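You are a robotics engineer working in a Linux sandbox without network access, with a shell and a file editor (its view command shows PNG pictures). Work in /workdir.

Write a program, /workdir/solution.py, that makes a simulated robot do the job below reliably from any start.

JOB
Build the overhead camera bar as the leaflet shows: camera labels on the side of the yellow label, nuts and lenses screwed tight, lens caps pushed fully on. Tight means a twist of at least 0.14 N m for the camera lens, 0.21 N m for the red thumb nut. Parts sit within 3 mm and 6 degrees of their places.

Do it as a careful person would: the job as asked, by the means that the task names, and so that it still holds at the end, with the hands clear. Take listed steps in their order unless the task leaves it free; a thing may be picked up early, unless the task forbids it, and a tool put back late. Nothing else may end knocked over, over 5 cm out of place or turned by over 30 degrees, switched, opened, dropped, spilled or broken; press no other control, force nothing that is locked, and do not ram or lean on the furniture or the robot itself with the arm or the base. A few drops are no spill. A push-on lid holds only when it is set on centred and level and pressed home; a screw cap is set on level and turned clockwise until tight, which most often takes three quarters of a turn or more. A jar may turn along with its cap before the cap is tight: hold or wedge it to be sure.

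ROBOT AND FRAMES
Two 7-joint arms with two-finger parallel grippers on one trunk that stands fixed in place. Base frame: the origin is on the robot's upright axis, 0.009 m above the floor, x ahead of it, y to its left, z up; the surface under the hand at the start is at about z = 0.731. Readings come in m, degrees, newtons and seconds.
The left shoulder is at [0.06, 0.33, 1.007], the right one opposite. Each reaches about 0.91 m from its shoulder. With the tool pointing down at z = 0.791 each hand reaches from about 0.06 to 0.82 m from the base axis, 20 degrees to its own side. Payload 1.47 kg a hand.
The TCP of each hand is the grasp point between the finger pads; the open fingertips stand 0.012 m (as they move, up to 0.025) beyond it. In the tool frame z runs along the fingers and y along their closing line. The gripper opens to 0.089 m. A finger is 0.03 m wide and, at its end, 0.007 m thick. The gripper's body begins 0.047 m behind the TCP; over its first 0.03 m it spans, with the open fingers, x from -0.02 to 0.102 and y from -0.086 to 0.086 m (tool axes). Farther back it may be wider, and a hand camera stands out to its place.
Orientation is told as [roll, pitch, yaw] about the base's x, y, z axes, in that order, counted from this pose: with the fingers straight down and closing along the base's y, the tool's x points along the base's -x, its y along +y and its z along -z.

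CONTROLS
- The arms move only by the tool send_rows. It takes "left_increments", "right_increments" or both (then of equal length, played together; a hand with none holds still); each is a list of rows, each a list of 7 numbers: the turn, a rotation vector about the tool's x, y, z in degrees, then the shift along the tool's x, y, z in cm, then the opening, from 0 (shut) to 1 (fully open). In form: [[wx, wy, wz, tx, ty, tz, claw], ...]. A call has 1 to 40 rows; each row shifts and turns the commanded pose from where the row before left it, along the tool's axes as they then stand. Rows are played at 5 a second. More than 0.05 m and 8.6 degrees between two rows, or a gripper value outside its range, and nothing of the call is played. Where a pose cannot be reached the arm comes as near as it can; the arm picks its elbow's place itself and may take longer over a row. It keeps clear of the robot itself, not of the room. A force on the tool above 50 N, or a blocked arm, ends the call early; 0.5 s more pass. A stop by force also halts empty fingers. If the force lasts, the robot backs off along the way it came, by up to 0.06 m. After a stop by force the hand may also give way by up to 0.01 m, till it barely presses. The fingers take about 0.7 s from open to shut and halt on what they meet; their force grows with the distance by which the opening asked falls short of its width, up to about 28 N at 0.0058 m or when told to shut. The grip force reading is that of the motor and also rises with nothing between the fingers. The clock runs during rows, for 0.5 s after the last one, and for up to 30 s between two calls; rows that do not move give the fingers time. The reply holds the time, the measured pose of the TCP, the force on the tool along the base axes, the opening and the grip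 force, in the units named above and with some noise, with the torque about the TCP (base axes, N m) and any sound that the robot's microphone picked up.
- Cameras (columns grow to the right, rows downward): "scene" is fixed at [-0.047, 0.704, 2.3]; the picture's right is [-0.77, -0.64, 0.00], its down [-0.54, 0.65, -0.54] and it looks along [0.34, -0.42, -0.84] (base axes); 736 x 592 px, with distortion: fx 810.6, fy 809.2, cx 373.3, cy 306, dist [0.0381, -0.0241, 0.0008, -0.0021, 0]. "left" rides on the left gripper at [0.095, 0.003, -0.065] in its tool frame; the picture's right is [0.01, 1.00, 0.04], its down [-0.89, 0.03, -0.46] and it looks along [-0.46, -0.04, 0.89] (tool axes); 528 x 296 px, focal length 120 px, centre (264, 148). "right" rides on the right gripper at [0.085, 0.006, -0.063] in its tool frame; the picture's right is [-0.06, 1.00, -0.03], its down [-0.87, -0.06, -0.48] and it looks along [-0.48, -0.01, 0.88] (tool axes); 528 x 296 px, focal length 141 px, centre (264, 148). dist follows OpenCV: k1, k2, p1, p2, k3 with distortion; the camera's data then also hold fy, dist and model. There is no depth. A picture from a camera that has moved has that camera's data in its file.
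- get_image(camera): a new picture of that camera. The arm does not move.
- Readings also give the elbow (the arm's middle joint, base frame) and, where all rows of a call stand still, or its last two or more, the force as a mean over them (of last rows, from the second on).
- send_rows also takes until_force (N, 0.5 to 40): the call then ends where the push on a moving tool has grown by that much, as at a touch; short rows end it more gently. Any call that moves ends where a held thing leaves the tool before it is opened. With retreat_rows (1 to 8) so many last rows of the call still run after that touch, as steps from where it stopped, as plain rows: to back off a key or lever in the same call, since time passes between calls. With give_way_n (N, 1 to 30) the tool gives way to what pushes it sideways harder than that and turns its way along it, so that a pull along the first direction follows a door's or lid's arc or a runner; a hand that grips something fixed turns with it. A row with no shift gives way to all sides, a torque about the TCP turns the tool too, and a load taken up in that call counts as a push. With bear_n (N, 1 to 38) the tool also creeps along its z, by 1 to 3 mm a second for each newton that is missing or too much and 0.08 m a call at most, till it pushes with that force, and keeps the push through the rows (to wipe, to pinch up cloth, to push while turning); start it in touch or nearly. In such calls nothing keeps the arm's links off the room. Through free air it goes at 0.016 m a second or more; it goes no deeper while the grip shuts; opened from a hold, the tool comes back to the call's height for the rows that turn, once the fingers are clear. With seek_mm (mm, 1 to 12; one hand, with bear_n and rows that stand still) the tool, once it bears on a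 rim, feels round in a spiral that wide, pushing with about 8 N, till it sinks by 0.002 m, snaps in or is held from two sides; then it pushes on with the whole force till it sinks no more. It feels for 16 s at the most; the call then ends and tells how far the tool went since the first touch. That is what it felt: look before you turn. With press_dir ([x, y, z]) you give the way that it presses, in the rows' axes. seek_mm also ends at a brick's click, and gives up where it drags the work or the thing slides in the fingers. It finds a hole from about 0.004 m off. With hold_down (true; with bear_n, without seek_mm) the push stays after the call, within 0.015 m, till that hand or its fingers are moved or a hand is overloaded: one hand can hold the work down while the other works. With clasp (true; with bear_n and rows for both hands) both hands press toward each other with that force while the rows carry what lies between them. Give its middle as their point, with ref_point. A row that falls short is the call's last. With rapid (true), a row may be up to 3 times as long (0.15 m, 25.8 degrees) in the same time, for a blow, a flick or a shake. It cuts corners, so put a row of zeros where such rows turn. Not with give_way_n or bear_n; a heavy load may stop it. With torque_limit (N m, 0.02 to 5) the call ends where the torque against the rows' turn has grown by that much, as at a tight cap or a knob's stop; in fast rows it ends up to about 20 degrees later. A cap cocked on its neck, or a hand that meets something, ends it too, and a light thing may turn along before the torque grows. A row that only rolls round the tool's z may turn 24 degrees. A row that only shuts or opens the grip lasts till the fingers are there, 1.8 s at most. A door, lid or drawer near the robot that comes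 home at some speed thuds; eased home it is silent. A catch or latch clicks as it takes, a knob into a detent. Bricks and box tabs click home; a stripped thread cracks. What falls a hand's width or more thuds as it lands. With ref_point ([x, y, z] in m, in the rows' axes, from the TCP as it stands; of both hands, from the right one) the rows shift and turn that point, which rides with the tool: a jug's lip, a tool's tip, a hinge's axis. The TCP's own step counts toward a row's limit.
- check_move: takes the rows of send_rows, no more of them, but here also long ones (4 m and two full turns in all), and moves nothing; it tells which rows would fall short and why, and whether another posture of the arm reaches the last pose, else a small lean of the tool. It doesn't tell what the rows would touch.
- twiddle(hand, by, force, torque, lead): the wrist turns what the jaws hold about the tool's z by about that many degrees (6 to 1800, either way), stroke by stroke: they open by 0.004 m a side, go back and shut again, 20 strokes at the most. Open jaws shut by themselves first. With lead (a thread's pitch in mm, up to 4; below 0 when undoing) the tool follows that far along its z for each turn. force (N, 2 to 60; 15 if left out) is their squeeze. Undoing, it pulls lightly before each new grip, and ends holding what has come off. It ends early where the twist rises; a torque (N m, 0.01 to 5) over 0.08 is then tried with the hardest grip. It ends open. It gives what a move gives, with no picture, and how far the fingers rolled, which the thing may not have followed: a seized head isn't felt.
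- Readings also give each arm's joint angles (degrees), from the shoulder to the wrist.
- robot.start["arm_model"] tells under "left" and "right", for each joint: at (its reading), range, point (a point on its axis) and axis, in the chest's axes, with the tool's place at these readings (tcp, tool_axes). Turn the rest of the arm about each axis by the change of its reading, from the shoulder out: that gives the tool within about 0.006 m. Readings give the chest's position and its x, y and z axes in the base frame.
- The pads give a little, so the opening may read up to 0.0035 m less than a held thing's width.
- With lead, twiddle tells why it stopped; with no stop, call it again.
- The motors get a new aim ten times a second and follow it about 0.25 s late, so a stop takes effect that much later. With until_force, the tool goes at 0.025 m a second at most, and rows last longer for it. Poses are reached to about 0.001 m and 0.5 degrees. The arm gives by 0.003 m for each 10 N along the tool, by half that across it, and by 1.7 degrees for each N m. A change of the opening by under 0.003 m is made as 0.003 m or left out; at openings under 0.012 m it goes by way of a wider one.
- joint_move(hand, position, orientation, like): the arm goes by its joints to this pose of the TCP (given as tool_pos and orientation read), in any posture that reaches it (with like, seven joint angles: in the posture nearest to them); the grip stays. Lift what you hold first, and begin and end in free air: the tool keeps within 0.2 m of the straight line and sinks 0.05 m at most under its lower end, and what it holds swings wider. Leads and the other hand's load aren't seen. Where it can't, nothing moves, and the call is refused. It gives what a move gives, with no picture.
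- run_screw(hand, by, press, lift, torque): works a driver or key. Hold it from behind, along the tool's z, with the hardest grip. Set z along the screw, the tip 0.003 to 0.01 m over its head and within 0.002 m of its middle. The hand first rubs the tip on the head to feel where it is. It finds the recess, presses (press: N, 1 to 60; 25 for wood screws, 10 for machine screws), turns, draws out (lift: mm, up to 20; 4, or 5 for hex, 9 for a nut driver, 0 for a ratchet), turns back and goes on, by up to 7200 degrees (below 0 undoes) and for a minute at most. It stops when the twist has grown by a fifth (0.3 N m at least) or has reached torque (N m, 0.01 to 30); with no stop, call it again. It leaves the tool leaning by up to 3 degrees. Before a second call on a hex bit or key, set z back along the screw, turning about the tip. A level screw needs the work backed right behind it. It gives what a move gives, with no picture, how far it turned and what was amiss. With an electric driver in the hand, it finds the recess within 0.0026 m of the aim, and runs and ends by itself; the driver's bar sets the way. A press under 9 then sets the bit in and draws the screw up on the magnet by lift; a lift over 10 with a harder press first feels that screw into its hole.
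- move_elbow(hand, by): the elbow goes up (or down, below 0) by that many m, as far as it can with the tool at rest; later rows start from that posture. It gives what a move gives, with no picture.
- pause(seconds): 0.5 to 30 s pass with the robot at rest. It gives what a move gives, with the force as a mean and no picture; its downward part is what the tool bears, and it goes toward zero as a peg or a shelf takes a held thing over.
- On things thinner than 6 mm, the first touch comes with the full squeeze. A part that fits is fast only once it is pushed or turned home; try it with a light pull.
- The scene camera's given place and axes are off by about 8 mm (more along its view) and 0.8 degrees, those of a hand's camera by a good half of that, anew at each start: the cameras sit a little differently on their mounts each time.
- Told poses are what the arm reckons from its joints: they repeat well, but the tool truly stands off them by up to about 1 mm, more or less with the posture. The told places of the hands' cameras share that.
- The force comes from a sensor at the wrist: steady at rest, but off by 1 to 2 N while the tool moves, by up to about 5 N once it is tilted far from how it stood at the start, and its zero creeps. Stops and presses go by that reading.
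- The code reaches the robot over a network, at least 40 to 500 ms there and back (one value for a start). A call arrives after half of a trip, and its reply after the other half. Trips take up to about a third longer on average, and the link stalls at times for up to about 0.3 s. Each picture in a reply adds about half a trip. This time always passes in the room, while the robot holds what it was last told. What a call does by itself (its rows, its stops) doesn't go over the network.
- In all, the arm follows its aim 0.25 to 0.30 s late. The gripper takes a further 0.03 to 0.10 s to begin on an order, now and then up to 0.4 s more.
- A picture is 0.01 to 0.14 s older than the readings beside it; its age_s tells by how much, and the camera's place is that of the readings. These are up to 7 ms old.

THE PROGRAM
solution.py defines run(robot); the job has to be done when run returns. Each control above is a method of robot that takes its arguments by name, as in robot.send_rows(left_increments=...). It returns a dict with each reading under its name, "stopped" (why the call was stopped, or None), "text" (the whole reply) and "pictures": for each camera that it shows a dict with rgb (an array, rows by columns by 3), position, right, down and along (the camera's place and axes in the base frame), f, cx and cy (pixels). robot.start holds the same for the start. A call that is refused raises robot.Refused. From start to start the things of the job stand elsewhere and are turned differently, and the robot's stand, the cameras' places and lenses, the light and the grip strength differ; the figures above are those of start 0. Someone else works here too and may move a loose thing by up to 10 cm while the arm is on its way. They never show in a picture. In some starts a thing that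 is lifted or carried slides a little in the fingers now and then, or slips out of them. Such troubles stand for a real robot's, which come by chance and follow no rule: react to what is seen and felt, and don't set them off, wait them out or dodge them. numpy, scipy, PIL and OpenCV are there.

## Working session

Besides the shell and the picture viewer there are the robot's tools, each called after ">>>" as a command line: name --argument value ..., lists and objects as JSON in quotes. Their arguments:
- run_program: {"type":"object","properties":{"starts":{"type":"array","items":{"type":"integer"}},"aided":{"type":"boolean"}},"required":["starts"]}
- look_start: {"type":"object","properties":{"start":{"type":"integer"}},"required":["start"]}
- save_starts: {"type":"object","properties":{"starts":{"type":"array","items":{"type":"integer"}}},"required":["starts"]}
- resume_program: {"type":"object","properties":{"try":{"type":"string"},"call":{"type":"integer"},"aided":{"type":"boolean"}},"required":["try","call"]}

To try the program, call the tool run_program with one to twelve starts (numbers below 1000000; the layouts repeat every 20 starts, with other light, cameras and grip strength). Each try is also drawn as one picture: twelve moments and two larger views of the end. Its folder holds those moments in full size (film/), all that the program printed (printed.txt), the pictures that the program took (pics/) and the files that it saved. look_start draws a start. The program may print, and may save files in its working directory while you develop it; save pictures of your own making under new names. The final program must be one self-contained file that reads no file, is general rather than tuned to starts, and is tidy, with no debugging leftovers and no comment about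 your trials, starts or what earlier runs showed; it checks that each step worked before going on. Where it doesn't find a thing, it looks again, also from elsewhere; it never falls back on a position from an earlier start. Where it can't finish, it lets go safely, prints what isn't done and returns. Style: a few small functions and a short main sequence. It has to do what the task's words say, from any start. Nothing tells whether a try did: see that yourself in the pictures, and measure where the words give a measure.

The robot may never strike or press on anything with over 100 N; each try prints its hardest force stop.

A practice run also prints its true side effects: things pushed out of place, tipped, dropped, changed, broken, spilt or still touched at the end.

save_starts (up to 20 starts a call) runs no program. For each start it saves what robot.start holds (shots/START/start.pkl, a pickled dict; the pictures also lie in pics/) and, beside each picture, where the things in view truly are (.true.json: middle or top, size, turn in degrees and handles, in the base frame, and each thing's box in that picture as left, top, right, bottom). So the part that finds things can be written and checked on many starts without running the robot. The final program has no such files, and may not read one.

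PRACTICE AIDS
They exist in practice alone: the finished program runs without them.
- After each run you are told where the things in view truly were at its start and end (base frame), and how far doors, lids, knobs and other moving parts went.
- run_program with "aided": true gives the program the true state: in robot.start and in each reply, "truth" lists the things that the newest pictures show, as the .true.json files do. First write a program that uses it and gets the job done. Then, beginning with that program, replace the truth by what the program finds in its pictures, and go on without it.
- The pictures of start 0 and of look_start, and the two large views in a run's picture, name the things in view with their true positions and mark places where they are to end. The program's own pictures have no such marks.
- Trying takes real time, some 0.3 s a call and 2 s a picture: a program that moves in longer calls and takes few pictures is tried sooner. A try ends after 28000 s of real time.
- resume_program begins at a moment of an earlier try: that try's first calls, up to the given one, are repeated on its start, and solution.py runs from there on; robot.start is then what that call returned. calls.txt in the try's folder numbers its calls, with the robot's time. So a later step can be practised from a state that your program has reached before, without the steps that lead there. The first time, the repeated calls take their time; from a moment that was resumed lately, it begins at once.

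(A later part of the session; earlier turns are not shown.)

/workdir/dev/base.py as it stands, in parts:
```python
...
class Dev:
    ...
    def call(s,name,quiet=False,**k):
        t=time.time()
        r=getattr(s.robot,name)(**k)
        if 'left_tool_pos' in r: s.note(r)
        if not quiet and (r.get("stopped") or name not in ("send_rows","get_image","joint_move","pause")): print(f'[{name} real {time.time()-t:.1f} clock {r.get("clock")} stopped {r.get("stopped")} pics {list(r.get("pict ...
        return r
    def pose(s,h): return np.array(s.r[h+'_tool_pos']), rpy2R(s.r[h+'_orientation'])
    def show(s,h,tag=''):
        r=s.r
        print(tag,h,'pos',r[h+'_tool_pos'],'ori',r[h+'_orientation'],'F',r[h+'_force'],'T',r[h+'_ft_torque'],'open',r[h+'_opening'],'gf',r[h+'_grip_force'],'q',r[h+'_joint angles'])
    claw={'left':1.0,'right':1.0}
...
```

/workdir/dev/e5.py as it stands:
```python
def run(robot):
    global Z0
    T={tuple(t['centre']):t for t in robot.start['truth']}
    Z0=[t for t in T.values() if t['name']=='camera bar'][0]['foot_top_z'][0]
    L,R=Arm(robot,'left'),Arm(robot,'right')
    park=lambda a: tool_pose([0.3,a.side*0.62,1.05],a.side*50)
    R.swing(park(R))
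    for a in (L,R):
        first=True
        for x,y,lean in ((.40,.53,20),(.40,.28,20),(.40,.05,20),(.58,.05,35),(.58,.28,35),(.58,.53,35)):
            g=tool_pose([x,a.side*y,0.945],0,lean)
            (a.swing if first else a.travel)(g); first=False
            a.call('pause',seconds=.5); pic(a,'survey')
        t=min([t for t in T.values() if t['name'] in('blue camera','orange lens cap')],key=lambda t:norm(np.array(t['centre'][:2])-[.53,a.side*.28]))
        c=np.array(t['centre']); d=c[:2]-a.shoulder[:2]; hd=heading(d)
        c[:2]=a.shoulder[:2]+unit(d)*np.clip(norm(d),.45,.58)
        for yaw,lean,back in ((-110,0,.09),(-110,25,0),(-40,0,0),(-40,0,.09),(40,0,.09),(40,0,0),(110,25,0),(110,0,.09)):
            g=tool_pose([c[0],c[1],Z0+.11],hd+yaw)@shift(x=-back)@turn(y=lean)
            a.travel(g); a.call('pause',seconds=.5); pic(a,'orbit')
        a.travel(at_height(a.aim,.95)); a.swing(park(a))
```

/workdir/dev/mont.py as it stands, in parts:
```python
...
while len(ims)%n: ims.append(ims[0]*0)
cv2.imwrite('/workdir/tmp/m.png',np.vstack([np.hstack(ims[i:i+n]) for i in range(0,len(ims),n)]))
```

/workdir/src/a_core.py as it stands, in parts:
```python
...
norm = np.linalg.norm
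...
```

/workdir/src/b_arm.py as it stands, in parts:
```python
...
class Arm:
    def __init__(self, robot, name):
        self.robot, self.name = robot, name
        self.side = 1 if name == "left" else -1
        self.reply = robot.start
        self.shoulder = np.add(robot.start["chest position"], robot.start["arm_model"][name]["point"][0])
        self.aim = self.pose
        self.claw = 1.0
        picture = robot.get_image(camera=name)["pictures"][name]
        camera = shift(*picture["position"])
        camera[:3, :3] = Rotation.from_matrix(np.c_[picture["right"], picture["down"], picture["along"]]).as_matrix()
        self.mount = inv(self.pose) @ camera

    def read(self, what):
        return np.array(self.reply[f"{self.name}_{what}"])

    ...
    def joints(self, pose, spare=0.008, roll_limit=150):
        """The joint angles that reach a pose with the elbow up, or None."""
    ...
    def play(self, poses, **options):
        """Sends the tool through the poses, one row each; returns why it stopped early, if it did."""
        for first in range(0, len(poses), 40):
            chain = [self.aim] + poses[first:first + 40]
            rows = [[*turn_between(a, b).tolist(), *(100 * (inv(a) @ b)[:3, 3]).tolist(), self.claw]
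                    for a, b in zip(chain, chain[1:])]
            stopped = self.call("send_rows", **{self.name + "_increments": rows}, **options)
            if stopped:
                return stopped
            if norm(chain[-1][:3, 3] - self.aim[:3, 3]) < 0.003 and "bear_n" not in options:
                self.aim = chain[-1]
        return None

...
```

>>> run_program --starts '[0,2,4,5,6,7,11,13,14,17,18,19]' --aided true

```text
start 0: the program crashed; ended at 18 s after 15 calls; force stops 0; side effects: none; picture: runs/009_start0/film.png
truly, at the start (base frame, m): camera bar middle [0.483, -0.139, 0.767], turned -47.0 degrees; clamp plate middle [0.718, -0.028, 0.745], turned 123.0 degrees; blue camera middle [0.493, 0.353, 0.753], turned 156.0 degrees; ring light middle [0.641, -0.576, 0.738], turned 108.0 degrees; orange lens cap middle [0.747, -0.241, 0.737], turned 141.0 degrees; blue camera middle [0.708, 0.361, 0.753], turned 6.0 degrees; ring light middle [0.884, -0.375, 0.738], turned 58.0 degrees; orange lens cap middle [0.504, -0.359, 0.737], turned 88.0 degrees; blue camera middle [0.633, 0.177, 0.753], turned -108.0 degrees; ring light middle [0.61, -0.454, 0.738], turned 115.0 degrees; orange lens cap middle [0.685, -0.362, 0.737], turned -21.0 degrees; bar spacer middle [0.549, 0.187, 0.746], turned -91.0 degrees; bar spacer middle [0.524, 0.035, 0.746], turned 35.0 degrees; camera lens middle [0.601, 0.315, 0.747], turned 166.0 degrees; camera lens middle [0.76, 0.23, 0.747], turned -99.0 degrees; camera lens middle [0.595, 0.257, 0.747], turned 130.0 degrees
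truly, at the end (base frame, m): camera bar middle [0.483, -0.139, 0.767], turned -47.0 degrees; clamp plate middle [0.718, -0.028, 0.745], turned 123.0 degrees; blue camera middle [0.493, 0.353, 0.753], turned 156.0 degrees; ring light middle [0.641, -0.576, 0.738], turned 108.0 degrees; orange lens cap middle [0.747, -0.241, 0.737], turned 141.0 degrees; blue camera middle [0.708, 0.361, 0.753], turned 6.0 degrees; ring light middle [0.884, -0.375, 0.738], turned 58.0 degrees; orange lens cap middle [0.504, -0.359, 0.737], turned 88.0 degrees; blue camera middle [0.633, 0.177, 0.753], turned -108.0 degrees; ring light middle [0.61, -0.454, 0.738], turned 115.0 degrees; orange lens cap middle [0.685, -0.362, 0.737], turned -21.0 degrees; bar spacer middle [0.549, 0.187, 0.746], turned -91.0 degrees; bar spacer middle [0.524, 0.035, 0.746], turned 35.0 degrees; camera lens middle [0.601, 0.315, 0.747], turned 166.0 degrees; camera lens middle [0.76, 0.23, 0.747], turned -99.0 degrees; camera lens middle [0.595, 0.257, 0.747], turned 130.0 degrees
Traceback (most recent call last):
  File "solution.py", line 225, in run
    (a.swing if first else a.travel)(g); first=False
    ~~~~~~~~~~~~~~~~~~~~~~~~~~~~~~~~^^^
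  File "solution.py", line 173, in travel
    return self.swing(goal)
           ~~~~~~~~~~^^^^^^
  File "solution.py", line 179, in swing
    like=[float(a) for a in self.joints(goal, spare=0.0, roll_limit=175)])
                            ~~~~~~~~~~~^^^^^^^^^^^^^^^^^^^^^^^^^^^^^^^^^
TypeError: 'NoneType' object is not iterable

start 2: the program crashed; ended at 18 s after 15 calls; force stops 0; side effects: none; picture: runs/009_start2/film.png
truly, at the start (base frame, m): camera bar middle [0.612, 0.075, 0.772], turned -90.0 degrees; clamp plate middle [0.691, 0.07, 0.749], turned 92.0 degrees; blue camera middle [0.764, 0.278, 0.758], turned 102.0 degrees; ring light middle [0.594, -0.154, 0.742], turned 15.0 degrees; orange lens cap middle [0.709, -0.319, 0.741], turned -43.0 degrees; blue camera middle [0.597, 0.543, 0.758], turned 84.0 degrees; ring light middle [0.449, -0.12, 0.742], turned 63.0 degrees; orange lens cap middle [0.52, -0.313, 0.741], turned 32.0 degrees; blue camera middle [0.504, 0.365, 0.758], turned -88.0 degrees; ring light middle [0.615, -0.259, 0.742], turned 146.0 degrees; orange lens cap middle [0.732, -0.175, 0.741], turned -17.0 degrees; bar spacer middle [0.684, 0.431, 0.751], turned 116.0 degrees; bar spacer middle [0.72, 0.372, 0.751], turned -72.0 degrees; camera lens middle [0.587, 0.384, 0.752], turned -64.0 degrees; camera lens middle [0.468, 0.159, 0.752], turned -141.0 degrees; camera lens middle [0.411, 0.333, 0.752], turned 169.0 degrees
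truly, at the end (base frame, m): camera bar middle [0.612, 0.075, 0.772], turned -90.0 degrees; clamp plate middle [0.691, 0.07, 0.749], turned 92.0 degrees; blue camera middle [0.764, 0.278, 0.758], turned 102.0 degrees; ring light middle [0.594, -0.154, 0.742], turned 15.0 degrees; orange lens cap middle [0.709, -0.319, 0.741], turned -43.0 degrees; blue camera middle [0.597, 0.543, 0.758], turned 84.0 degrees; ring light middle [0.449, -0.12, 0.742], turned 63.0 degrees; orange lens cap middle [0.52, -0.313, 0.741], turned 32.0 degrees; blue camera middle [0.504, 0.365, 0.758], turned -88.0 degrees; ring light middle [0.615, -0.259, 0.742], turned 146.0 degrees; orange lens cap middle [0.732, -0.175, 0.741], turned -17.0 degrees; bar spacer middle [0.684, 0.431, 0.751], turned 116.0 degrees; bar spacer middle [0.72, 0.372, 0.751], turned -72.0 degrees; camera lens middle [0.587, 0.384, 0.752], turned -64.0 degrees; camera lens middle [0.468, 0.159, 0.752], turned -141.0 degrees; camera lens middle [0.411, 0.333, 0.752], turned 169.0 degrees
Traceback (most recent call last):
  File "solution.py", line 225, in run
    (a.swing if first else a.travel)(g); first=False
    ~~~~~~~~~~~~~~~~~~~~~~~~~~~~~~~~^^^
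  File "solution.py", line 173, in travel
    return self.swing(goal)
           ~~~~~~~~~~^^^^^^
  File "solution.py", line 179, in swing
    like=[float(a) for a in self.joints(goal, spare=0.0, roll_limit=175)])
                            ~~~~~~~~~~~^^^^^^^^^^^^^^^^^^^^^^^^^^^^^^^^^
TypeError: 'NoneType' object is not iterable

start 4: the program crashed; ended at 21 s after 15 calls; force stops 0; side effects: none; picture: runs/009_start4/film.png
truly, at the start (base frame, m): camera bar middle [0.56, 0.039, 0.785], turned -82.0 degrees; clamp plate middle [0.659, 0.014, 0.764], turned 87.0 degrees; blue camera middle [0.74, 0.08, 0.771], turned -85.0 degrees; ring light middle [0.482, -0.088, 0.756], turned 145.0 degrees; orange lens cap middle [0.464, -0.376, 0.755], turned 130.0 degrees; blue camera middle [0.64, 0.252, 0.771], turned -65.0 degrees; ring light middle [0.534, -0.287, 0.756], turned -32.0 degrees; orange lens cap middle [0.568, -0.403, 0.755], turned 12.0 degrees; blue camera middle [0.516, 0.326, 0.771], turned -36.0 degrees; ring light middle [0.605, -0.264, 0.756], turned -135.0 degrees; orange lens cap middle [0.424, -0.197, 0.755], turned -59.0 degrees; bar spacer middle [0.701, 0.389, 0.764], turned 159.0 degrees; bar spacer middle [0.774, -0.015, 0.764], turned -123.0 degrees; camera lens middle [0.446, 0.132, 0.765], turned 150.0 degrees; camera lens middle [0.83, 0.361, 0.765], turned 91.0 degrees; camera lens middle [0.54, 0.466, 0.765], turned 64.0 degrees
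truly, at the end (base frame, m): camera bar middle [0.56, 0.039, 0.785], turned -82.0 degrees; clamp plate middle [0.659, 0.014, 0.764], turned 87.0 degrees; blue camera middle [0.74, 0.08, 0.771], turned -85.0 degrees; ring light middle [0.482, -0.088, 0.756], turned 145.0 degrees; orange lens cap middle [0.464, -0.376, 0.755], turned 130.0 degrees; blue camera middle [0.64, 0.252, 0.771], turned -65.0 degrees; ring light middle [0.534, -0.287, 0.756], turned -32.0 degrees; orange lens cap middle [0.568, -0.403, 0.755], turned 12.0 degrees; blue camera middle [0.516, 0.326, 0.771], turned -36.0 degrees; ring light middle [0.605, -0.264, 0.756], turned -135.0 degrees; orange lens cap middle [0.424, -0.197, 0.755], turned -59.0 degrees; bar spacer middle [0.701, 0.389, 0.764], turned 159.0 degrees; bar spacer middle [0.774, -0.015, 0.764], turned -123.0 degrees; camera lens middle [0.446, 0.132, 0.765], turned 150.0 degrees; camera lens middle [0.83, 0.361, 0.765], turned 91.0 degrees; camera lens middle [0.54, 0.466, 0.765], turned 64.0 degrees
Traceback (most recent call last):
  File "solution.py", line 225, in run
    (a.swing if first else a.travel)(g); first=False
    ~~~~~~~~~~~~~~~~~~~~~~~~~~~~~~~~^^^
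  File "solution.py", line 173, in travel
    return self.swing(goal)
           ~~~~~~~~~~^^^^^^
  File "solution.py", line 179, in swing
    like=[float(a) for a in self.joints(goal, spare=0.0, roll_limit=175)])
                            ~~~~~~~~~~~^^^^^^^^^^^^^^^^^^^^^^^^^^^^^^^^^
TypeError: 'NoneType' object is not iterable

start 5: the program crashed; ended at 23 s after 15 calls; force stops 0; side effects: none; picture: runs/009_start5/film.png
truly, at the start (base frame, m): camera bar middle [0.487, 0.059, 0.769], turned 127.0 degrees; clamp plate middle [0.669, 0.054, 0.75], turned 83.0 degrees; blue camera middle [0.89, 0.223, 0.756], turned -154.0 degrees; ring light middle [0.76, -0.163, 0.742], turned -1.0 degrees; orange lens cap middle [0.668, -0.503, 0.741], turned -171.0 degrees; blue camera middle [0.704, 0.294, 0.756], turned 60.0 degrees; ring light middle [0.712, -0.353, 0.742], turned -65.0 degrees; orange lens cap middle [0.648, -0.175, 0.741], turned -165.0 degrees; blue camera middle [0.445, 0.272, 0.756], turned -27.0 degrees; ring light middle [0.587, -0.423, 0.742], turned -68.0 degrees; orange lens cap middle [0.508, -0.163, 0.741], turned 68.0 degrees; bar spacer middle [0.619, 0.326, 0.749], turned 170.0 degrees; bar spacer middle [0.61, 0.376, 0.749], turned 119.0 degrees; camera lens middle [0.64, 0.481, 0.75], turned -17.0 degrees; camera lens middle [0.754, 0.042, 0.75], turned 150.0 degrees; camera lens middle [0.722, 0.392, 0.75], turned -67.0 degrees
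truly, at the end (base frame, m): camera bar middle [0.487, 0.059, 0.769], turned 127.0 degrees; clamp plate middle [0.669, 0.054, 0.75], turned 83.0 degrees; blue camera middle [0.89, 0.223, 0.756], turned -154.0 degrees; ring light middle [0.76, -0.163, 0.742], turned -1.0 degrees; orange lens cap middle [0.668, -0.503, 0.741], turned -171.0 degrees; blue camera middle [0.704, 0.294, 0.756], turned 60.0 degrees; ring light middle [0.712, -0.353, 0.742], turned -65.0 degrees; orange lens cap middle [0.648, -0.175, 0.741], turned -165.0 degrees; blue camera middle [0.445, 0.272, 0.756], turned -27.0 degrees; ring light middle [0.587, -0.423, 0.742], turned -68.0 degrees; orange lens cap middle [0.508, -0.163, 0.741], turned 68.0 degrees; bar spacer middle [0.619, 0.326, 0.749], turned 170.0 degrees; bar spacer middle [0.61, 0.376, 0.749], turned 119.0 degrees; camera lens middle [0.64, 0.481, 0.75], turned -17.0 degrees; camera lens middle [0.754, 0.042, 0.75], turned 150.0 degrees; camera lens middle [0.722, 0.392, 0.75], turned -67.0 degrees
Traceback (most recent call last):
  File "solution.py", line 225, in run
    (a.swing if first else a.travel)(g); first=False
    ~~~~~~~~~~~~~~~~~~~~~~~~~~~~~~~~^^^
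  File "solution.py", line 173, in travel
    return self.swing(goal)
           ~~~~~~~~~~^^^^^^
  File "solution.py", line 179, in swing
    like=[float(a) for a in self.joints(goal, spare=0.0, roll_limit=175)])
                            ~~~~~~~~~~~^^^^^^^^^^^^^^^^^^^^^^^^^^^^^^^^^
TypeError: 'NoneType' object is not iterable

start 6: the program crashed; ended at 19 s after 15 calls; force stops 0; side effects: none; picture: runs/009_start6/film.png
truly, at the start (base frame, m): camera bar middle [0.5, -0.163, 0.769], turned 10.0 degrees; clamp plate middle [0.716, -0.098, 0.749], turned -87.0 degrees; blue camera middle [0.617, 0.177, 0.756], turned 24.0 degrees; ring light middle [0.532, -0.003, 0.742], turned -1.0 degrees; orange lens cap middle [0.908, -0.317, 0.741], turned 8.0 degrees; blue camera middle [0.765, 0.225, 0.756], turned -112.0 degrees; ring light middle [0.776, -0.419, 0.742], turned -166.0 degrees; orange lens cap middle [0.667, -0.284, 0.741], turned -30.0 degrees; blue camera middle [0.764, 0.303, 0.756], turned 107.0 degrees; ring light middle [0.572, -0.516, 0.742], turned -35.0 degrees; orange lens cap middle [0.514, -0.282, 0.741], turned 139.0 degrees; bar spacer middle [0.515, 0.161, 0.749], turned -2.0 degrees; bar spacer middle [0.659, -0.009, 0.749], turned 38.0 degrees; camera lens middle [0.468, 0.285, 0.75], turned 121.0 degrees; camera lens middle [0.672, 0.088, 0.75], turned -53.0 degrees; camera lens middle [0.707, 0.294, 0.75], turned -97.0 degrees
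truly, at the end (base frame, m): camera bar middle [0.5, -0.163, 0.769], turned 10.0 degrees; clamp plate middle [0.716, -0.098, 0.749], turned -87.0 degrees; blue camera middle [0.617, 0.177, 0.756], turned 24.0 degrees; ring light middle [0.532, -0.003, 0.742], turned -1.0 degrees; orange lens cap middle [0.908, -0.317, 0.741], turned 8.0 degrees; blue camera middle [0.765, 0.225, 0.756], turned -112.0 degrees; ring light middle [0.776, -0.419, 0.742], turned -166.0 degrees; orange lens cap middle [0.667, -0.284, 0.741], turned -30.0 degrees; blue camera middle [0.764, 0.303, 0.756], turned 107.0 degrees; ring light middle [0.572, -0.516, 0.742], turned -35.0 degrees; orange lens cap middle [0.514, -0.282, 0.741], turned 139.0 degrees; bar spacer middle [0.515, 0.161, 0.749], turned -2.0 degrees; bar spacer middle [0.659, -0.009, 0.749], turned 38.0 degrees; camera lens middle [0.468, 0.285, 0.75], turned 121.0 degrees; camera lens middle [0.672, 0.088, 0.75], turned -53.0 degrees; camera lens middle [0.707, 0.294, 0.75], turned -97.0 degrees
Traceback (most recent call last):
  File "solution.py", line 225, in run
    (a.swing if first else a.travel)(g); first=False
    ~~~~~~~~~~~~~~~~~~~~~~~~~~~~~~~~^^^
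  File "solution.py", line 173, in travel
    return self.swing(goal)
           ~~~~~~~~~~^^^^^^
  File "solution.py", line 179, in swing
    like=[float(a) for a in self.joints(goal, spare=0.0, roll_limit=175)])
                            ~~~~~~~~~~~^^^^^^^^^^^^^^^^^^^^^^^^^^^^^^^^^
TypeError: 'NoneType' object is not iterable

start 7: the program crashed; ended at 17 s after 15 calls; force stops 0; side effects: none; picture: runs/009_start7/film.png
truly, at the start (base frame, m): camera bar middle [0.624, -0.288, 0.768], turned -102.0 degrees; clamp plate middle [0.704, -0.271, 0.749], turned 78.0 degrees; blue camera middle [0.745, -0.031, 0.755], turned 176.0 degrees; ring light middle [0.447, -0.422, 0.741], turned 75.0 degrees; orange lens cap middle [0.553, -0.482, 0.74], turned 17.0 degrees; blue camera middle [0.704, 0.146, 0.755], turned 88.0 degrees; ring light middle [0.479, -0.694, 0.741], turned 146.0 degrees; orange lens cap middle [0.587, -0.732, 0.74], turned -99.0 degrees; blue camera middle [0.757, 0.078, 0.755], turned -101.0 degrees; ring light middle [0.786, -0.306, 0.741], turned -163.0 degrees; orange lens cap middle [0.75, -0.426, 0.74], turned 73.0 degrees; bar spacer middle [0.822, -0.18, 0.748], turned -175.0 degrees; bar spacer middle [0.628, 0.185, 0.748], turned 166.0 degrees; camera lens middle [0.642, -0.008, 0.749], turned 78.0 degrees; camera lens middle [0.513, 0.117, 0.749], turned -177.0 degrees; camera lens middle [0.513, -0.078, 0.749], turned 158.0 degrees
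truly, at the end (base frame, m): camera bar middle [0.624, -0.288, 0.768], turned -102.0 degrees; clamp plate middle [0.704, -0.271, 0.749], turned 78.0 degrees; blue camera middle [0.745, -0.031, 0.755], turned 176.0 degrees; ring light middle [0.447, -0.422, 0.741], turned 75.0 degrees; orange lens cap middle [0.553, -0.482, 0.74], turned 17.0 degrees; blue camera middle [0.704, 0.146, 0.755], turned 88.0 degrees; ring light middle [0.479, -0.694, 0.741], turned 146.0 degrees; orange lens cap middle [0.587, -0.732, 0.74], turned -99.0 degrees; blue camera middle [0.757, 0.078, 0.755], turned -101.0 degrees; ring light middle [0.786, -0.306, 0.741], turned -163.0 degrees; orange lens cap middle [0.75, -0.426, 0.74], turned 73.0 degrees; bar spacer middle [0.822, -0.18, 0.748], turned -175.0 degrees; bar spacer middle [0.628, 0.185, 0.748], turned 166.0 degrees; camera lens middle [0.642, -0.008, 0.749], turned 78.0 degrees; camera lens middle [0.513, 0.117, 0.749], turned -177.0 degrees; camera lens middle [0.513, -0.078, 0.749], turned 158.0 degrees
Traceback (most recent call last):
  File "solution.py", line 225, in run
    (a.swing if first else a.travel)(g); first=False
    ~~~~~~~~~~~~~~~~~~~~~~~~~~~~~~~~^^^
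  File "solution.py", line 173, in travel
    return self.swing(goal)
           ~~~~~~~~~~^^^^^^
  File "solution.py", line 179, in swing
    like=[float(a) for a in self.joints(goal, spare=0.0, roll_limit=175)])
                            ~~~~~~~~~~~^^^^^^^^^^^^^^^^^^^^^^^^^^^^^^^^^
TypeError: 'NoneType' object is not iterable

start 11: the program crashed; ended at 19 s after 15 calls; force stops 0; side effects: none; picture: runs/009_start11/film.png
truly, at the start (base frame, m): camera bar middle [0.652, 0.121, 0.773], turned -92.0 degrees; clamp plate middle [0.742, 0.128, 0.75], turned 91.0 degrees; blue camera middle [0.759, 0.478, 0.758], turned 158.0 degrees; ring light middle [0.668, -0.268, 0.742], turned -143.0 degrees; orange lens cap middle [0.375, -0.142, 0.741], turned -126.0 degrees; blue camera middle [0.826, 0.314, 0.758], turned -40.0 degrees; ring light middle [0.594, -0.158, 0.742], turned -158.0 degrees; orange lens cap middle [0.86, -0.219, 0.741], turned -162.0 degrees; blue camera middle [0.689, 0.388, 0.758], turned 164.0 degrees; ring light middle [0.542, 0.096, 0.742], turned -109.0 degrees; orange lens cap middle [0.752, -0.079, 0.741], turned -3.0 degrees; bar spacer middle [0.683, 0.492, 0.751], turned 133.0 degrees; bar spacer middle [0.742, 0.327, 0.751], turned 84.0 degrees; camera lens middle [0.813, 0.108, 0.752], turned 22.0 degrees; camera lens middle [0.579, 0.297, 0.752], turned 163.0 degrees; camera lens middle [0.521, 0.193, 0.752], turned 77.0 degrees
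truly, at the end (base frame, m): camera bar middle [0.652, 0.121, 0.773], turned -92.0 degrees; clamp plate middle [0.742, 0.128, 0.75], turned 91.0 degrees; blue camera middle [0.759, 0.478, 0.758], turned 158.0 degrees; ring light middle [0.668, -0.268, 0.742], turned -143.0 degrees; orange lens cap middle [0.375, -0.142, 0.741], turned -126.0 degrees; blue camera middle [0.826, 0.314, 0.758], turned -40.0 degrees; ring light middle [0.594, -0.158, 0.742], turned -158.0 degrees; orange lens cap middle [0.86, -0.219, 0.741], turned -162.0 degrees; blue camera middle [0.689, 0.388, 0.758], turned 164.0 degrees; ring light middle [0.542, 0.096, 0.742], turned -109.0 degrees; orange lens cap middle [0.752, -0.079, 0.741], turned -3.0 degrees; bar spacer middle [0.683, 0.492, 0.751], turned 133.0 degrees; bar spacer middle [0.742, 0.327, 0.751], turned 84.0 degrees; camera lens middle [0.813, 0.108, 0.752], turned 22.0 degrees; camera lens middle [0.579, 0.297, 0.752], turned 163.0 degrees; camera lens middle [0.521, 0.193, 0.752], turned 77.0 degrees
Traceback (most recent call last):
  File "solution.py", line 225, in run
    (a.swing if first else a.travel)(g); first=False
    ~~~~~~~~~~~~~~~~~~~~~~~~~~~~~~~~^^^
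  File "solution.py", line 173, in travel
    return self.swing(goal)
           ~~~~~~~~~~^^^^^^
  File "solution.py", line 179, in swing
    like=[float(a) for a in self.joints(goal, spare=0.0, roll_limit=175)])
                            ~~~~~~~~~~~^^^^^^^^^^^^^^^^^^^^^^^^^^^^^^^^^
TypeError: 'NoneType' object is not iterable

start 13: the program crashed; ended at 18 s after 15 calls; force stops 0; side effects: none; picture: runs/009_start13/film.png
truly, at the start (base frame, m): camera bar middle [0.612, -0.053, 0.782], turned -101.0 degrees; clamp plate middle [0.742, -0.001, 0.76], turned 91.0 degrees; blue camera middle [0.553, 0.269, 0.768], turned -146.0 degrees; ring light middle [0.501, -0.132, 0.753], turned -44.0 degrees; orange lens cap middle [0.578, -0.34, 0.752], turned -15.0 degrees; blue camera middle [0.4, 0.103, 0.768], turned 39.0 degrees; ring light middle [0.896, -0.329, 0.753], turned 162.0 degrees; orange lens cap middle [0.383, -0.29, 0.752], turned -63.0 degrees; blue camera middle [0.527, 0.194, 0.768], turned 102.0 degrees; ring light middle [0.73, -0.365, 0.753], turned -47.0 degrees; orange lens cap middle [0.512, -0.223, 0.752], turned 167.0 degrees; bar spacer middle [0.687, -0.053, 0.761], turned 51.0 degrees; bar spacer middle [0.815, 0.076, 0.761], turned -17.0 degrees; camera lens middle [0.436, -0.054, 0.762], turned -131.0 degrees; camera lens middle [0.528, -0.016, 0.762], turned -63.0 degrees; camera lens middle [0.52, 0.126, 0.762], turned 157.0 degrees
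truly, at the end (base frame, m): camera bar middle [0.612, -0.053, 0.782], turned -101.0 degrees; clamp plate middle [0.742, -0.001, 0.76], turned 91.0 degrees; blue camera middle [0.553, 0.269, 0.768], turned -146.0 degrees; ring light middle [0.501, -0.132, 0.753], turned -44.0 degrees; orange lens cap middle [0.578, -0.34, 0.752], turned -15.0 degrees; blue camera middle [0.4, 0.103, 0.768], turned 39.0 degrees; ring light middle [0.896, -0.329, 0.753], turned 162.0 degrees; orange lens cap middle [0.383, -0.29, 0.752], turned -63.0 degrees; blue camera middle [0.527, 0.194, 0.768], turned 102.0 degrees; ring light middle [0.73, -0.365, 0.753], turned -47.0 degrees; orange lens cap middle [0.512, -0.223, 0.752], turned 167.0 degrees; bar spacer middle [0.687, -0.053, 0.761], turned 51.0 degrees; bar spacer middle [0.815, 0.076, 0.761], turned -17.0 degrees; camera lens middle [0.436, -0.054, 0.762], turned -131.0 degrees; camera lens middle [0.528, -0.016, 0.762], turned -63.0 degrees; camera lens middle [0.52, 0.126, 0.762], turned 157.0 degrees
Traceback (most recent call last):
  File "solution.py", line 225, in run
    (a.swing if first else a.travel)(g); first=False
    ~~~~~~~~~~~~~~~~~~~~~~~~~~~~~~~~^^^
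  File "solution.py", line 173, in travel
    return self.swing(goal)
           ~~~~~~~~~~^^^^^^
  File "solution.py", line 179, in swing
    like=[float(a) for a in self.joints(goal, spare=0.0, roll_limit=175)])
                            ~~~~~~~~~~~^^^^^^^^^^^^^^^^^^^^^^^^^^^^^^^^^
TypeError: 'NoneType' object is not iterable

start 14: the program crashed; ended at 17 s after 15 calls; force stops 0; side effects: none; picture: runs/009_start14/film.png
truly, at the start (base frame, m): camera bar middle [0.524, -0.114, 0.775], turned -118.0 degrees; clamp plate middle [0.684, -0.079, 0.755], turned 66.0 degrees; blue camera middle [0.536, 0.121, 0.762], turned -173.0 degrees; ring light middle [0.752, -0.216, 0.747], turned -178.0 degrees; orange lens cap middle [0.619, -0.31, 0.746], turned 51.0 degrees; blue camera middle [0.641, 0.331, 0.762], turned 132.0 degrees; ring light middle [0.385, -0.481, 0.747], turned 130.0 degrees; orange lens cap middle [0.528, -0.511, 0.746], turned -83.0 degrees; blue camera middle [0.485, 0.183, 0.762], turned -103.0 degrees; ring light middle [0.745, -0.448, 0.747], turned -121.0 degrees; orange lens cap middle [0.765, -0.141, 0.746], turned 69.0 degrees; bar spacer middle [0.521, 0.402, 0.755], turned 178.0 degrees; bar spacer middle [0.667, 0.172, 0.755], turned 71.0 degrees; camera lens middle [0.79, 0.078, 0.756], turned -15.0 degrees; camera lens middle [0.486, 0.259, 0.756], turned -118.0 degrees; camera lens middle [0.787, -0.021, 0.756], turned 75.0 degrees
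truly, at the end (base frame, m): camera bar middle [0.524, -0.114, 0.775], turned -118.0 degrees; clamp plate middle [0.684, -0.079, 0.755], turned 66.0 degrees; blue camera middle [0.536, 0.121, 0.762], turned -173.0 degrees; ring light middle [0.752, -0.216, 0.747], turned -178.0 degrees; orange lens cap middle [0.619, -0.31, 0.746], turned 51.0 degrees; blue camera middle [0.641, 0.331, 0.762], turned 132.0 degrees; ring light middle [0.385, -0.481, 0.747], turned 130.0 degrees; orange lens cap middle [0.528, -0.511, 0.746], turned -83.0 degrees; blue camera middle [0.485, 0.183, 0.762], turned -103.0 degrees; ring light middle [0.745, -0.448, 0.747], turned -121.0 degrees; orange lens cap middle [0.765, -0.141, 0.746], turned 69.0 degrees; bar spacer middle [0.521, 0.402, 0.755], turned 178.0 degrees; bar spacer middle [0.667, 0.172, 0.755], turned 71.0 degrees; camera lens middle [0.79, 0.078, 0.756], turned -15.0 degrees; camera lens middle [0.486, 0.259, 0.756], turned -118.0 degrees; camera lens middle [0.787, -0.021, 0.756], turned 75.0 degrees
Traceback (most recent call last):
  File "solution.py", line 225, in run
    (a.swing if first else a.travel)(g); first=False
    ~~~~~~~~~~~~~~~~~~~~~~~~~~~~~~~~^^^
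  File "solution.py", line 173, in travel
    return self.swing(goal)
           ~~~~~~~~~~^^^^^^
  File "solution.py", line 179, in swing
    like=[float(a) for a in self.joints(goal, spare=0.0, roll_limit=175)])
                            ~~~~~~~~~~~^^^^^^^^^^^^^^^^^^^^^^^^^^^^^^^^^
TypeError: 'NoneType' object is not iterable

start 17: the program crashed; ended at 17 s after 15 calls; force stops 0; side effects: none; picture: runs/009_start17/film.png
truly, at the start (base frame, m): camera bar middle [0.456, 0.132, 0.783], turned 136.0 degrees; clamp plate middle [0.669, -0.016, 0.76], turned 98.0 degrees; blue camera middle [0.442, 0.336, 0.769], turned 172.0 degrees; ring light middle [0.623, -0.342, 0.753], turned -72.0 degrees; orange lens cap middle [0.413, -0.071, 0.752], turned 174.0 degrees; blue camera middle [0.758, -0.005, 0.769], turned 68.0 degrees; ring light middle [0.705, -0.344, 0.753], turned 107.0 degrees; orange lens cap middle [0.492, -0.391, 0.752], turned -156.0 degrees; blue camera middle [0.568, 0.365, 0.769], turned -101.0 degrees; ring light middle [0.577, -0.173, 0.753], turned 23.0 degrees; orange lens cap middle [0.515, -0.105, 0.752], turned 1.0 degrees; bar spacer middle [0.539, 0.446, 0.762], turned -153.0 degrees; bar spacer middle [0.742, 0.247, 0.762], turned -113.0 degrees; camera lens middle [0.839, 0.244, 0.763], turned -151.0 degrees; camera lens middle [0.738, 0.168, 0.763], turned -32.0 degrees; camera lens middle [0.667, 0.194, 0.763], turned 112.0 degrees
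truly, at the end (base frame, m): camera bar middle [0.456, 0.132, 0.783], turned 136.0 degrees; clamp plate middle [0.669, -0.016, 0.76], turned 98.0 degrees; blue camera middle [0.442, 0.336, 0.769], turned 172.0 degrees; ring light middle [0.623, -0.342, 0.753], turned -72.0 degrees; orange lens cap middle [0.413, -0.071, 0.752], turned 174.0 degrees; blue camera middle [0.758, -0.005, 0.769], turned 68.0 degrees; ring light middle [0.705, -0.344, 0.753], turned 107.0 degrees; orange lens cap middle [0.492, -0.391, 0.752], turned -156.0 degrees; blue camera middle [0.568, 0.365, 0.769], turned -101.0 degrees; ring light middle [0.577, -0.173, 0.753], turned 23.0 degrees; orange lens cap middle [0.515, -0.105, 0.752], turned 1.0 degrees; bar spacer middle [0.539, 0.446, 0.762], turned -153.0 degrees; bar spacer middle [0.742, 0.247, 0.762], turned -113.0 degrees; camera lens middle [0.839, 0.244, 0.763], turned -151.0 degrees; camera lens middle [0.738, 0.168, 0.763], turned -32.0 degrees; camera lens middle [0.667, 0.194, 0.763], turned 112.0 degrees
Traceback (most recent call last):
  File "solution.py", line 225, in run
    (a.swing if first else a.travel)(g); first=False
    ~~~~~~~~~~~~~~~~~~~~~~~~~~~~~~~~^^^
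  File "solution.py", line 173, in travel
    return self.swing(goal)
           ~~~~~~~~~~^^^^^^
  File "solution.py", line 179, in swing
    like=[float(a) for a in self.joints(goal, spare=0.0, roll_limit=175)])
                            ~~~~~~~~~~~^^^^^^^^^^^^^^^^^^^^^^^^^^^^^^^^^
TypeError: 'NoneType' object is not iterable

start 18: the program crashed; ended at 19 s after 15 calls; force stops 0; side effects: none; picture: runs/009_start18/film.png
truly, at the start (base frame, m): camera bar middle [0.484, -0.017, 0.779], turned -146.0 degrees; clamp plate middle [0.692, -0.091, 0.756], turned 81.0 degrees; blue camera middle [0.8, 0.224, 0.764], turned 110.0 degrees; ring light middle [0.693, -0.46, 0.748], turned -33.0 degrees; orange lens cap middle [0.585, -0.296, 0.747], turned -130.0 degrees; blue camera middle [0.596, 0.228, 0.764], turned 119.0 degrees; ring light middle [0.82, -0.472, 0.748], turned -50.0 degrees; orange lens cap middle [0.614, -0.177, 0.747], turned -85.0 degrees; blue camera middle [0.707, 0.116, 0.764], turned 1.0 degrees; ring light middle [0.484, -0.413, 0.748], turned -121.0 degrees; orange lens cap middle [0.459, -0.525, 0.747], turned 111.0 degrees; bar spacer middle [0.474, -0.15, 0.757], turned -168.0 degrees; bar spacer middle [0.666, 0.26, 0.757], turned 4.0 degrees; camera lens middle [0.445, 0.181, 0.758], turned 27.0 degrees; camera lens middle [0.783, -0.013, 0.758], turned -174.0 degrees; camera lens middle [0.454, 0.103, 0.758], turned 115.0 degrees
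truly, at the end (base frame, m): camera bar middle [0.484, -0.017, 0.779], turned -146.0 degrees; clamp plate middle [0.692, -0.091, 0.756], turned 81.0 degrees; blue camera middle [0.8, 0.224, 0.764], turned 110.0 degrees; ring light middle [0.693, -0.46, 0.748], turned -33.0 degrees; orange lens cap middle [0.585, -0.296, 0.747], turned -130.0 degrees; blue camera middle [0.596, 0.228, 0.764], turned 119.0 degrees; ring light middle [0.82, -0.472, 0.748], turned -50.0 degrees; orange lens cap middle [0.614, -0.177, 0.747], turned -85.0 degrees; blue camera middle [0.707, 0.116, 0.764], turned 1.0 degrees; ring light middle [0.484, -0.413, 0.748], turned -121.0 degrees; orange lens cap middle [0.459, -0.525, 0.747], turned 111.0 degrees; bar spacer middle [0.474, -0.15, 0.757], turned -168.0 degrees; bar spacer middle [0.666, 0.26, 0.757], turned 4.0 degrees; camera lens middle [0.445, 0.181, 0.758], turned 27.0 degrees; camera lens middle [0.783, -0.013, 0.758], turned -174.0 degrees; camera lens middle [0.454, 0.103, 0.758], turned 115.0 degrees
Traceback (most recent call last):
  File "solution.py", line 225, in run
    (a.swing if first else a.travel)(g); first=False
    ~~~~~~~~~~~~~~~~~~~~~~~~~~~~~~~~^^^
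  File "solution.py", line 173, in travel
    return self.swing(goal)
           ~~~~~~~~~~^^^^^^
  File "solution.py", line 179, in swing
    like=[float(a) for a in self.joints(goal, spare=0.0, roll_limit=175)])
                            ~~~~~~~~~~~^^^^^^^^^^^^^^^^^^^^^^^^^^^^^^^^^
TypeError: 'NoneType' object is not iterable

start 19: the program crashed; ended at 22 s after 15 calls; force stops 0; side effects: none; picture: runs/009_start19/film.png
truly, at the start (base frame, m): camera bar middle [0.672, -0.144, 0.77], turned 109.0 degrees; clamp plate middle [0.733, -0.017, 0.75], turned -71.0 degrees; blue camera middle [0.585, 0.201, 0.757], turned 107.0 degrees; ring light middle [0.676, -0.546, 0.742], turned 127.0 degrees; orange lens cap middle [0.614, -0.473, 0.741], turned -119.0 degrees; blue camera middle [0.554, -0.072, 0.757], turned -41.0 degrees; ring light middle [0.819, -0.265, 0.742], turned -147.0 degrees; orange lens cap middle [0.509, -0.277, 0.741], turned 161.0 degrees; blue camera middle [0.688, 0.408, 0.757], turned 112.0 degrees; ring light middle [0.647, -0.378, 0.742], turned -180.0 degrees; orange lens cap middle [0.823, -0.575, 0.741], turned 113.0 degrees; bar spacer middle [0.903, 0.233, 0.75], turned -154.0 degrees; bar spacer middle [0.724, 0.202, 0.75], turned 174.0 degrees; camera lens middle [0.487, 0.068, 0.751], turned 158.0 degrees; camera lens middle [0.425, -0.039, 0.751], turned -57.0 degrees; camera lens middle [0.456, 0.265, 0.751], turned -99.0 degrees
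truly, at the end (base frame, m): camera bar middle [0.672, -0.144, 0.77], turned 109.0 degrees; clamp plate middle [0.733, -0.017, 0.75], turned -71.0 degrees; blue camera middle [0.585, 0.201, 0.757], turned 107.0 degrees; ring light middle [0.676, -0.546, 0.742], turned 127.0 degrees; orange lens cap middle [0.614, -0.473, 0.741], turned -119.0 degrees; blue camera middle [0.554, -0.072, 0.757], turned -41.0 degrees; ring light middle [0.819, -0.265, 0.742], turned -147.0 degrees; orange lens cap middle [0.509, -0.277, 0.741], turned 161.0 degrees; blue camera middle [0.688, 0.408, 0.757], turned 112.0 degrees; ring light middle [0.647, -0.378, 0.742], turned -180.0 degrees; orange lens cap middle [0.823, -0.575, 0.741], turned 113.0 degrees; bar spacer middle [0.903, 0.233, 0.75], turned -154.0 degrees; bar spacer middle [0.724, 0.202, 0.75], turned 174.0 degrees; camera lens middle [0.487, 0.068, 0.751], turned 158.0 degrees; camera lens middle [0.425, -0.039, 0.751], turned -57.0 degrees; camera lens middle [0.456, 0.265, 0.751], turned -99.0 degrees
Traceback (most recent call last):
  File "solution.py", line 225, in run
    (a.swing if first else a.travel)(g); first=False
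    ~~~~~~~~~~~~~~~~~~~~~~~~~~~~~~~~^^^
  File "solution.py", line 173, in travel
    return self.swing(goal)
           ~~~~~~~~~~^^^^^^
  File "solution.py", line 179, in swing
    like=[float(a) for a in self.joints(goal, spare=0.0, roll_limit=175)])
                            ~~~~~~~~~~~^^^^^^^^^^^^^^^^^^^^^^^^^^^^^^^^^
TypeError: 'NoneType' object is not iterable
```

```bash
cd /workdir/dev
cat > mock.py <<'E'
import pickle,sys,runpy,json,numpy as np,os
from scipy.spatial.transform import Rotation as Rot
D=np.diag([-1.,1,-1])
class Robot:
    class Refused(Exception): pass
    def __init__(s,n):
        s.start=pickle.load(open(f'/workdir/shots/{n}/start.pkl','rb'))
        s.start['truth']=json.load(open(f'/workdir/shots/{n}/pics/000_scene.true.json'))['things']
        s.r=dict(s.start); s.n=0
    def put(s,h,p,R):
        s.r=dict(s.r); s.r[h+'_tool_pos']=list(p); s.r[h+'_orientation']=list(Rot.from_matrix(R@D).as_euler('xyz',degrees=True)); s.n+=1
        P=np.eye(4);P[:3,:3]=R;P[:3,3]=p
        a=G['Arm'].__new__(G['Arm']); a.side=1 if h=='left' else -1; a.shoulder=np.array([.06,.33*a.side,1.007])
        q=a.joints(P,0,175)
        if q is None: print('MOCK unreachable',h,np.round(p,3),np.round(s.r[h+'_orientation']))
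        else: s.r[h+'_joint angles']=q
        return s.r
    def send_rows(s,**k):
        json.dumps(k)
        for h in ('left','right'):
            if h+'_increments' in k:
                p=np.array(s.r[h+'_tool_pos']);R=Rot.from_euler('xyz',s.r[h+'_orientation'],degrees=True).as_matrix()@D
                for r in k[h+'_increments']:
                    assert np.linalg.norm(r[3:6])<=5 and (np.linalg.norm(r[:3])<=8.6 or (np.linalg.norm(r[:2])<1e-6 and abs(r[2])<=24)) and 0<=r[6]<=1,r
                    p=p+R@np.array(r[3:6])/100;R=R@Rot.from_rotvec(r[:3],degrees=True).as_matrix(); s.r['clock']+=.2
                s.put(h,p,R); s.r['clock']+=.7
        return s.r
    def joint_move(s,hand,position,orientation,like=None):
        json.dumps([position,orientation,like]); s.r['clock']+=3
        return s.put(hand,np.array(position),Rot.from_euler('xyz',orientation,degrees=True).as_matrix()@D)
    def pause(s,seconds): s.r['clock']+=seconds; return s.r
    def get_image(s,camera): return dict(pictures=s.start['pictures'],truth=s.start['truth'])
os.chdir('/workdir/tmp')
G=runpy.run_path('/workdir/solution.py')
for n in sys.argv[1:]:
    r=Robot(int(n)); G['run'](r); print(n,'ok',r.n,round(r.r['clock']))
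E
python3 - <<'E'
s=open('e5.py').read()
s=s.replace("((.40,.53,20),(.40,.28,20),(.40,.05,20),(.58,.05,35),(.58,.28,35),(.58,.53,35))","((.46,.58,10),(.46,.38,10),(.46,.18,10),(.67,.18,10),(.69,.38,10),(.64,.58,10))").replace("0.945],0,lean)","0.945],-90*a.side,lean)")
open('e5.py','w').write(s)
E
cat ../src/a_core.py ../src/b_arm.py mech.py e5.py > ../solution.py; python3 mock.py 0 2 4 5 6 7 11 13 14 17 18 19 2>&1 | tail -20
```

```text
0 ok 33 86
2 ok 33 86
4 ok 33 86
5 ok 33 86
6 ok 33 87
7 ok 33 87
11 ok 33 85
13 ok 33 86
14 ok 33 87
17 ok 33 86
18 ok 33 86
19 ok 33 87
```

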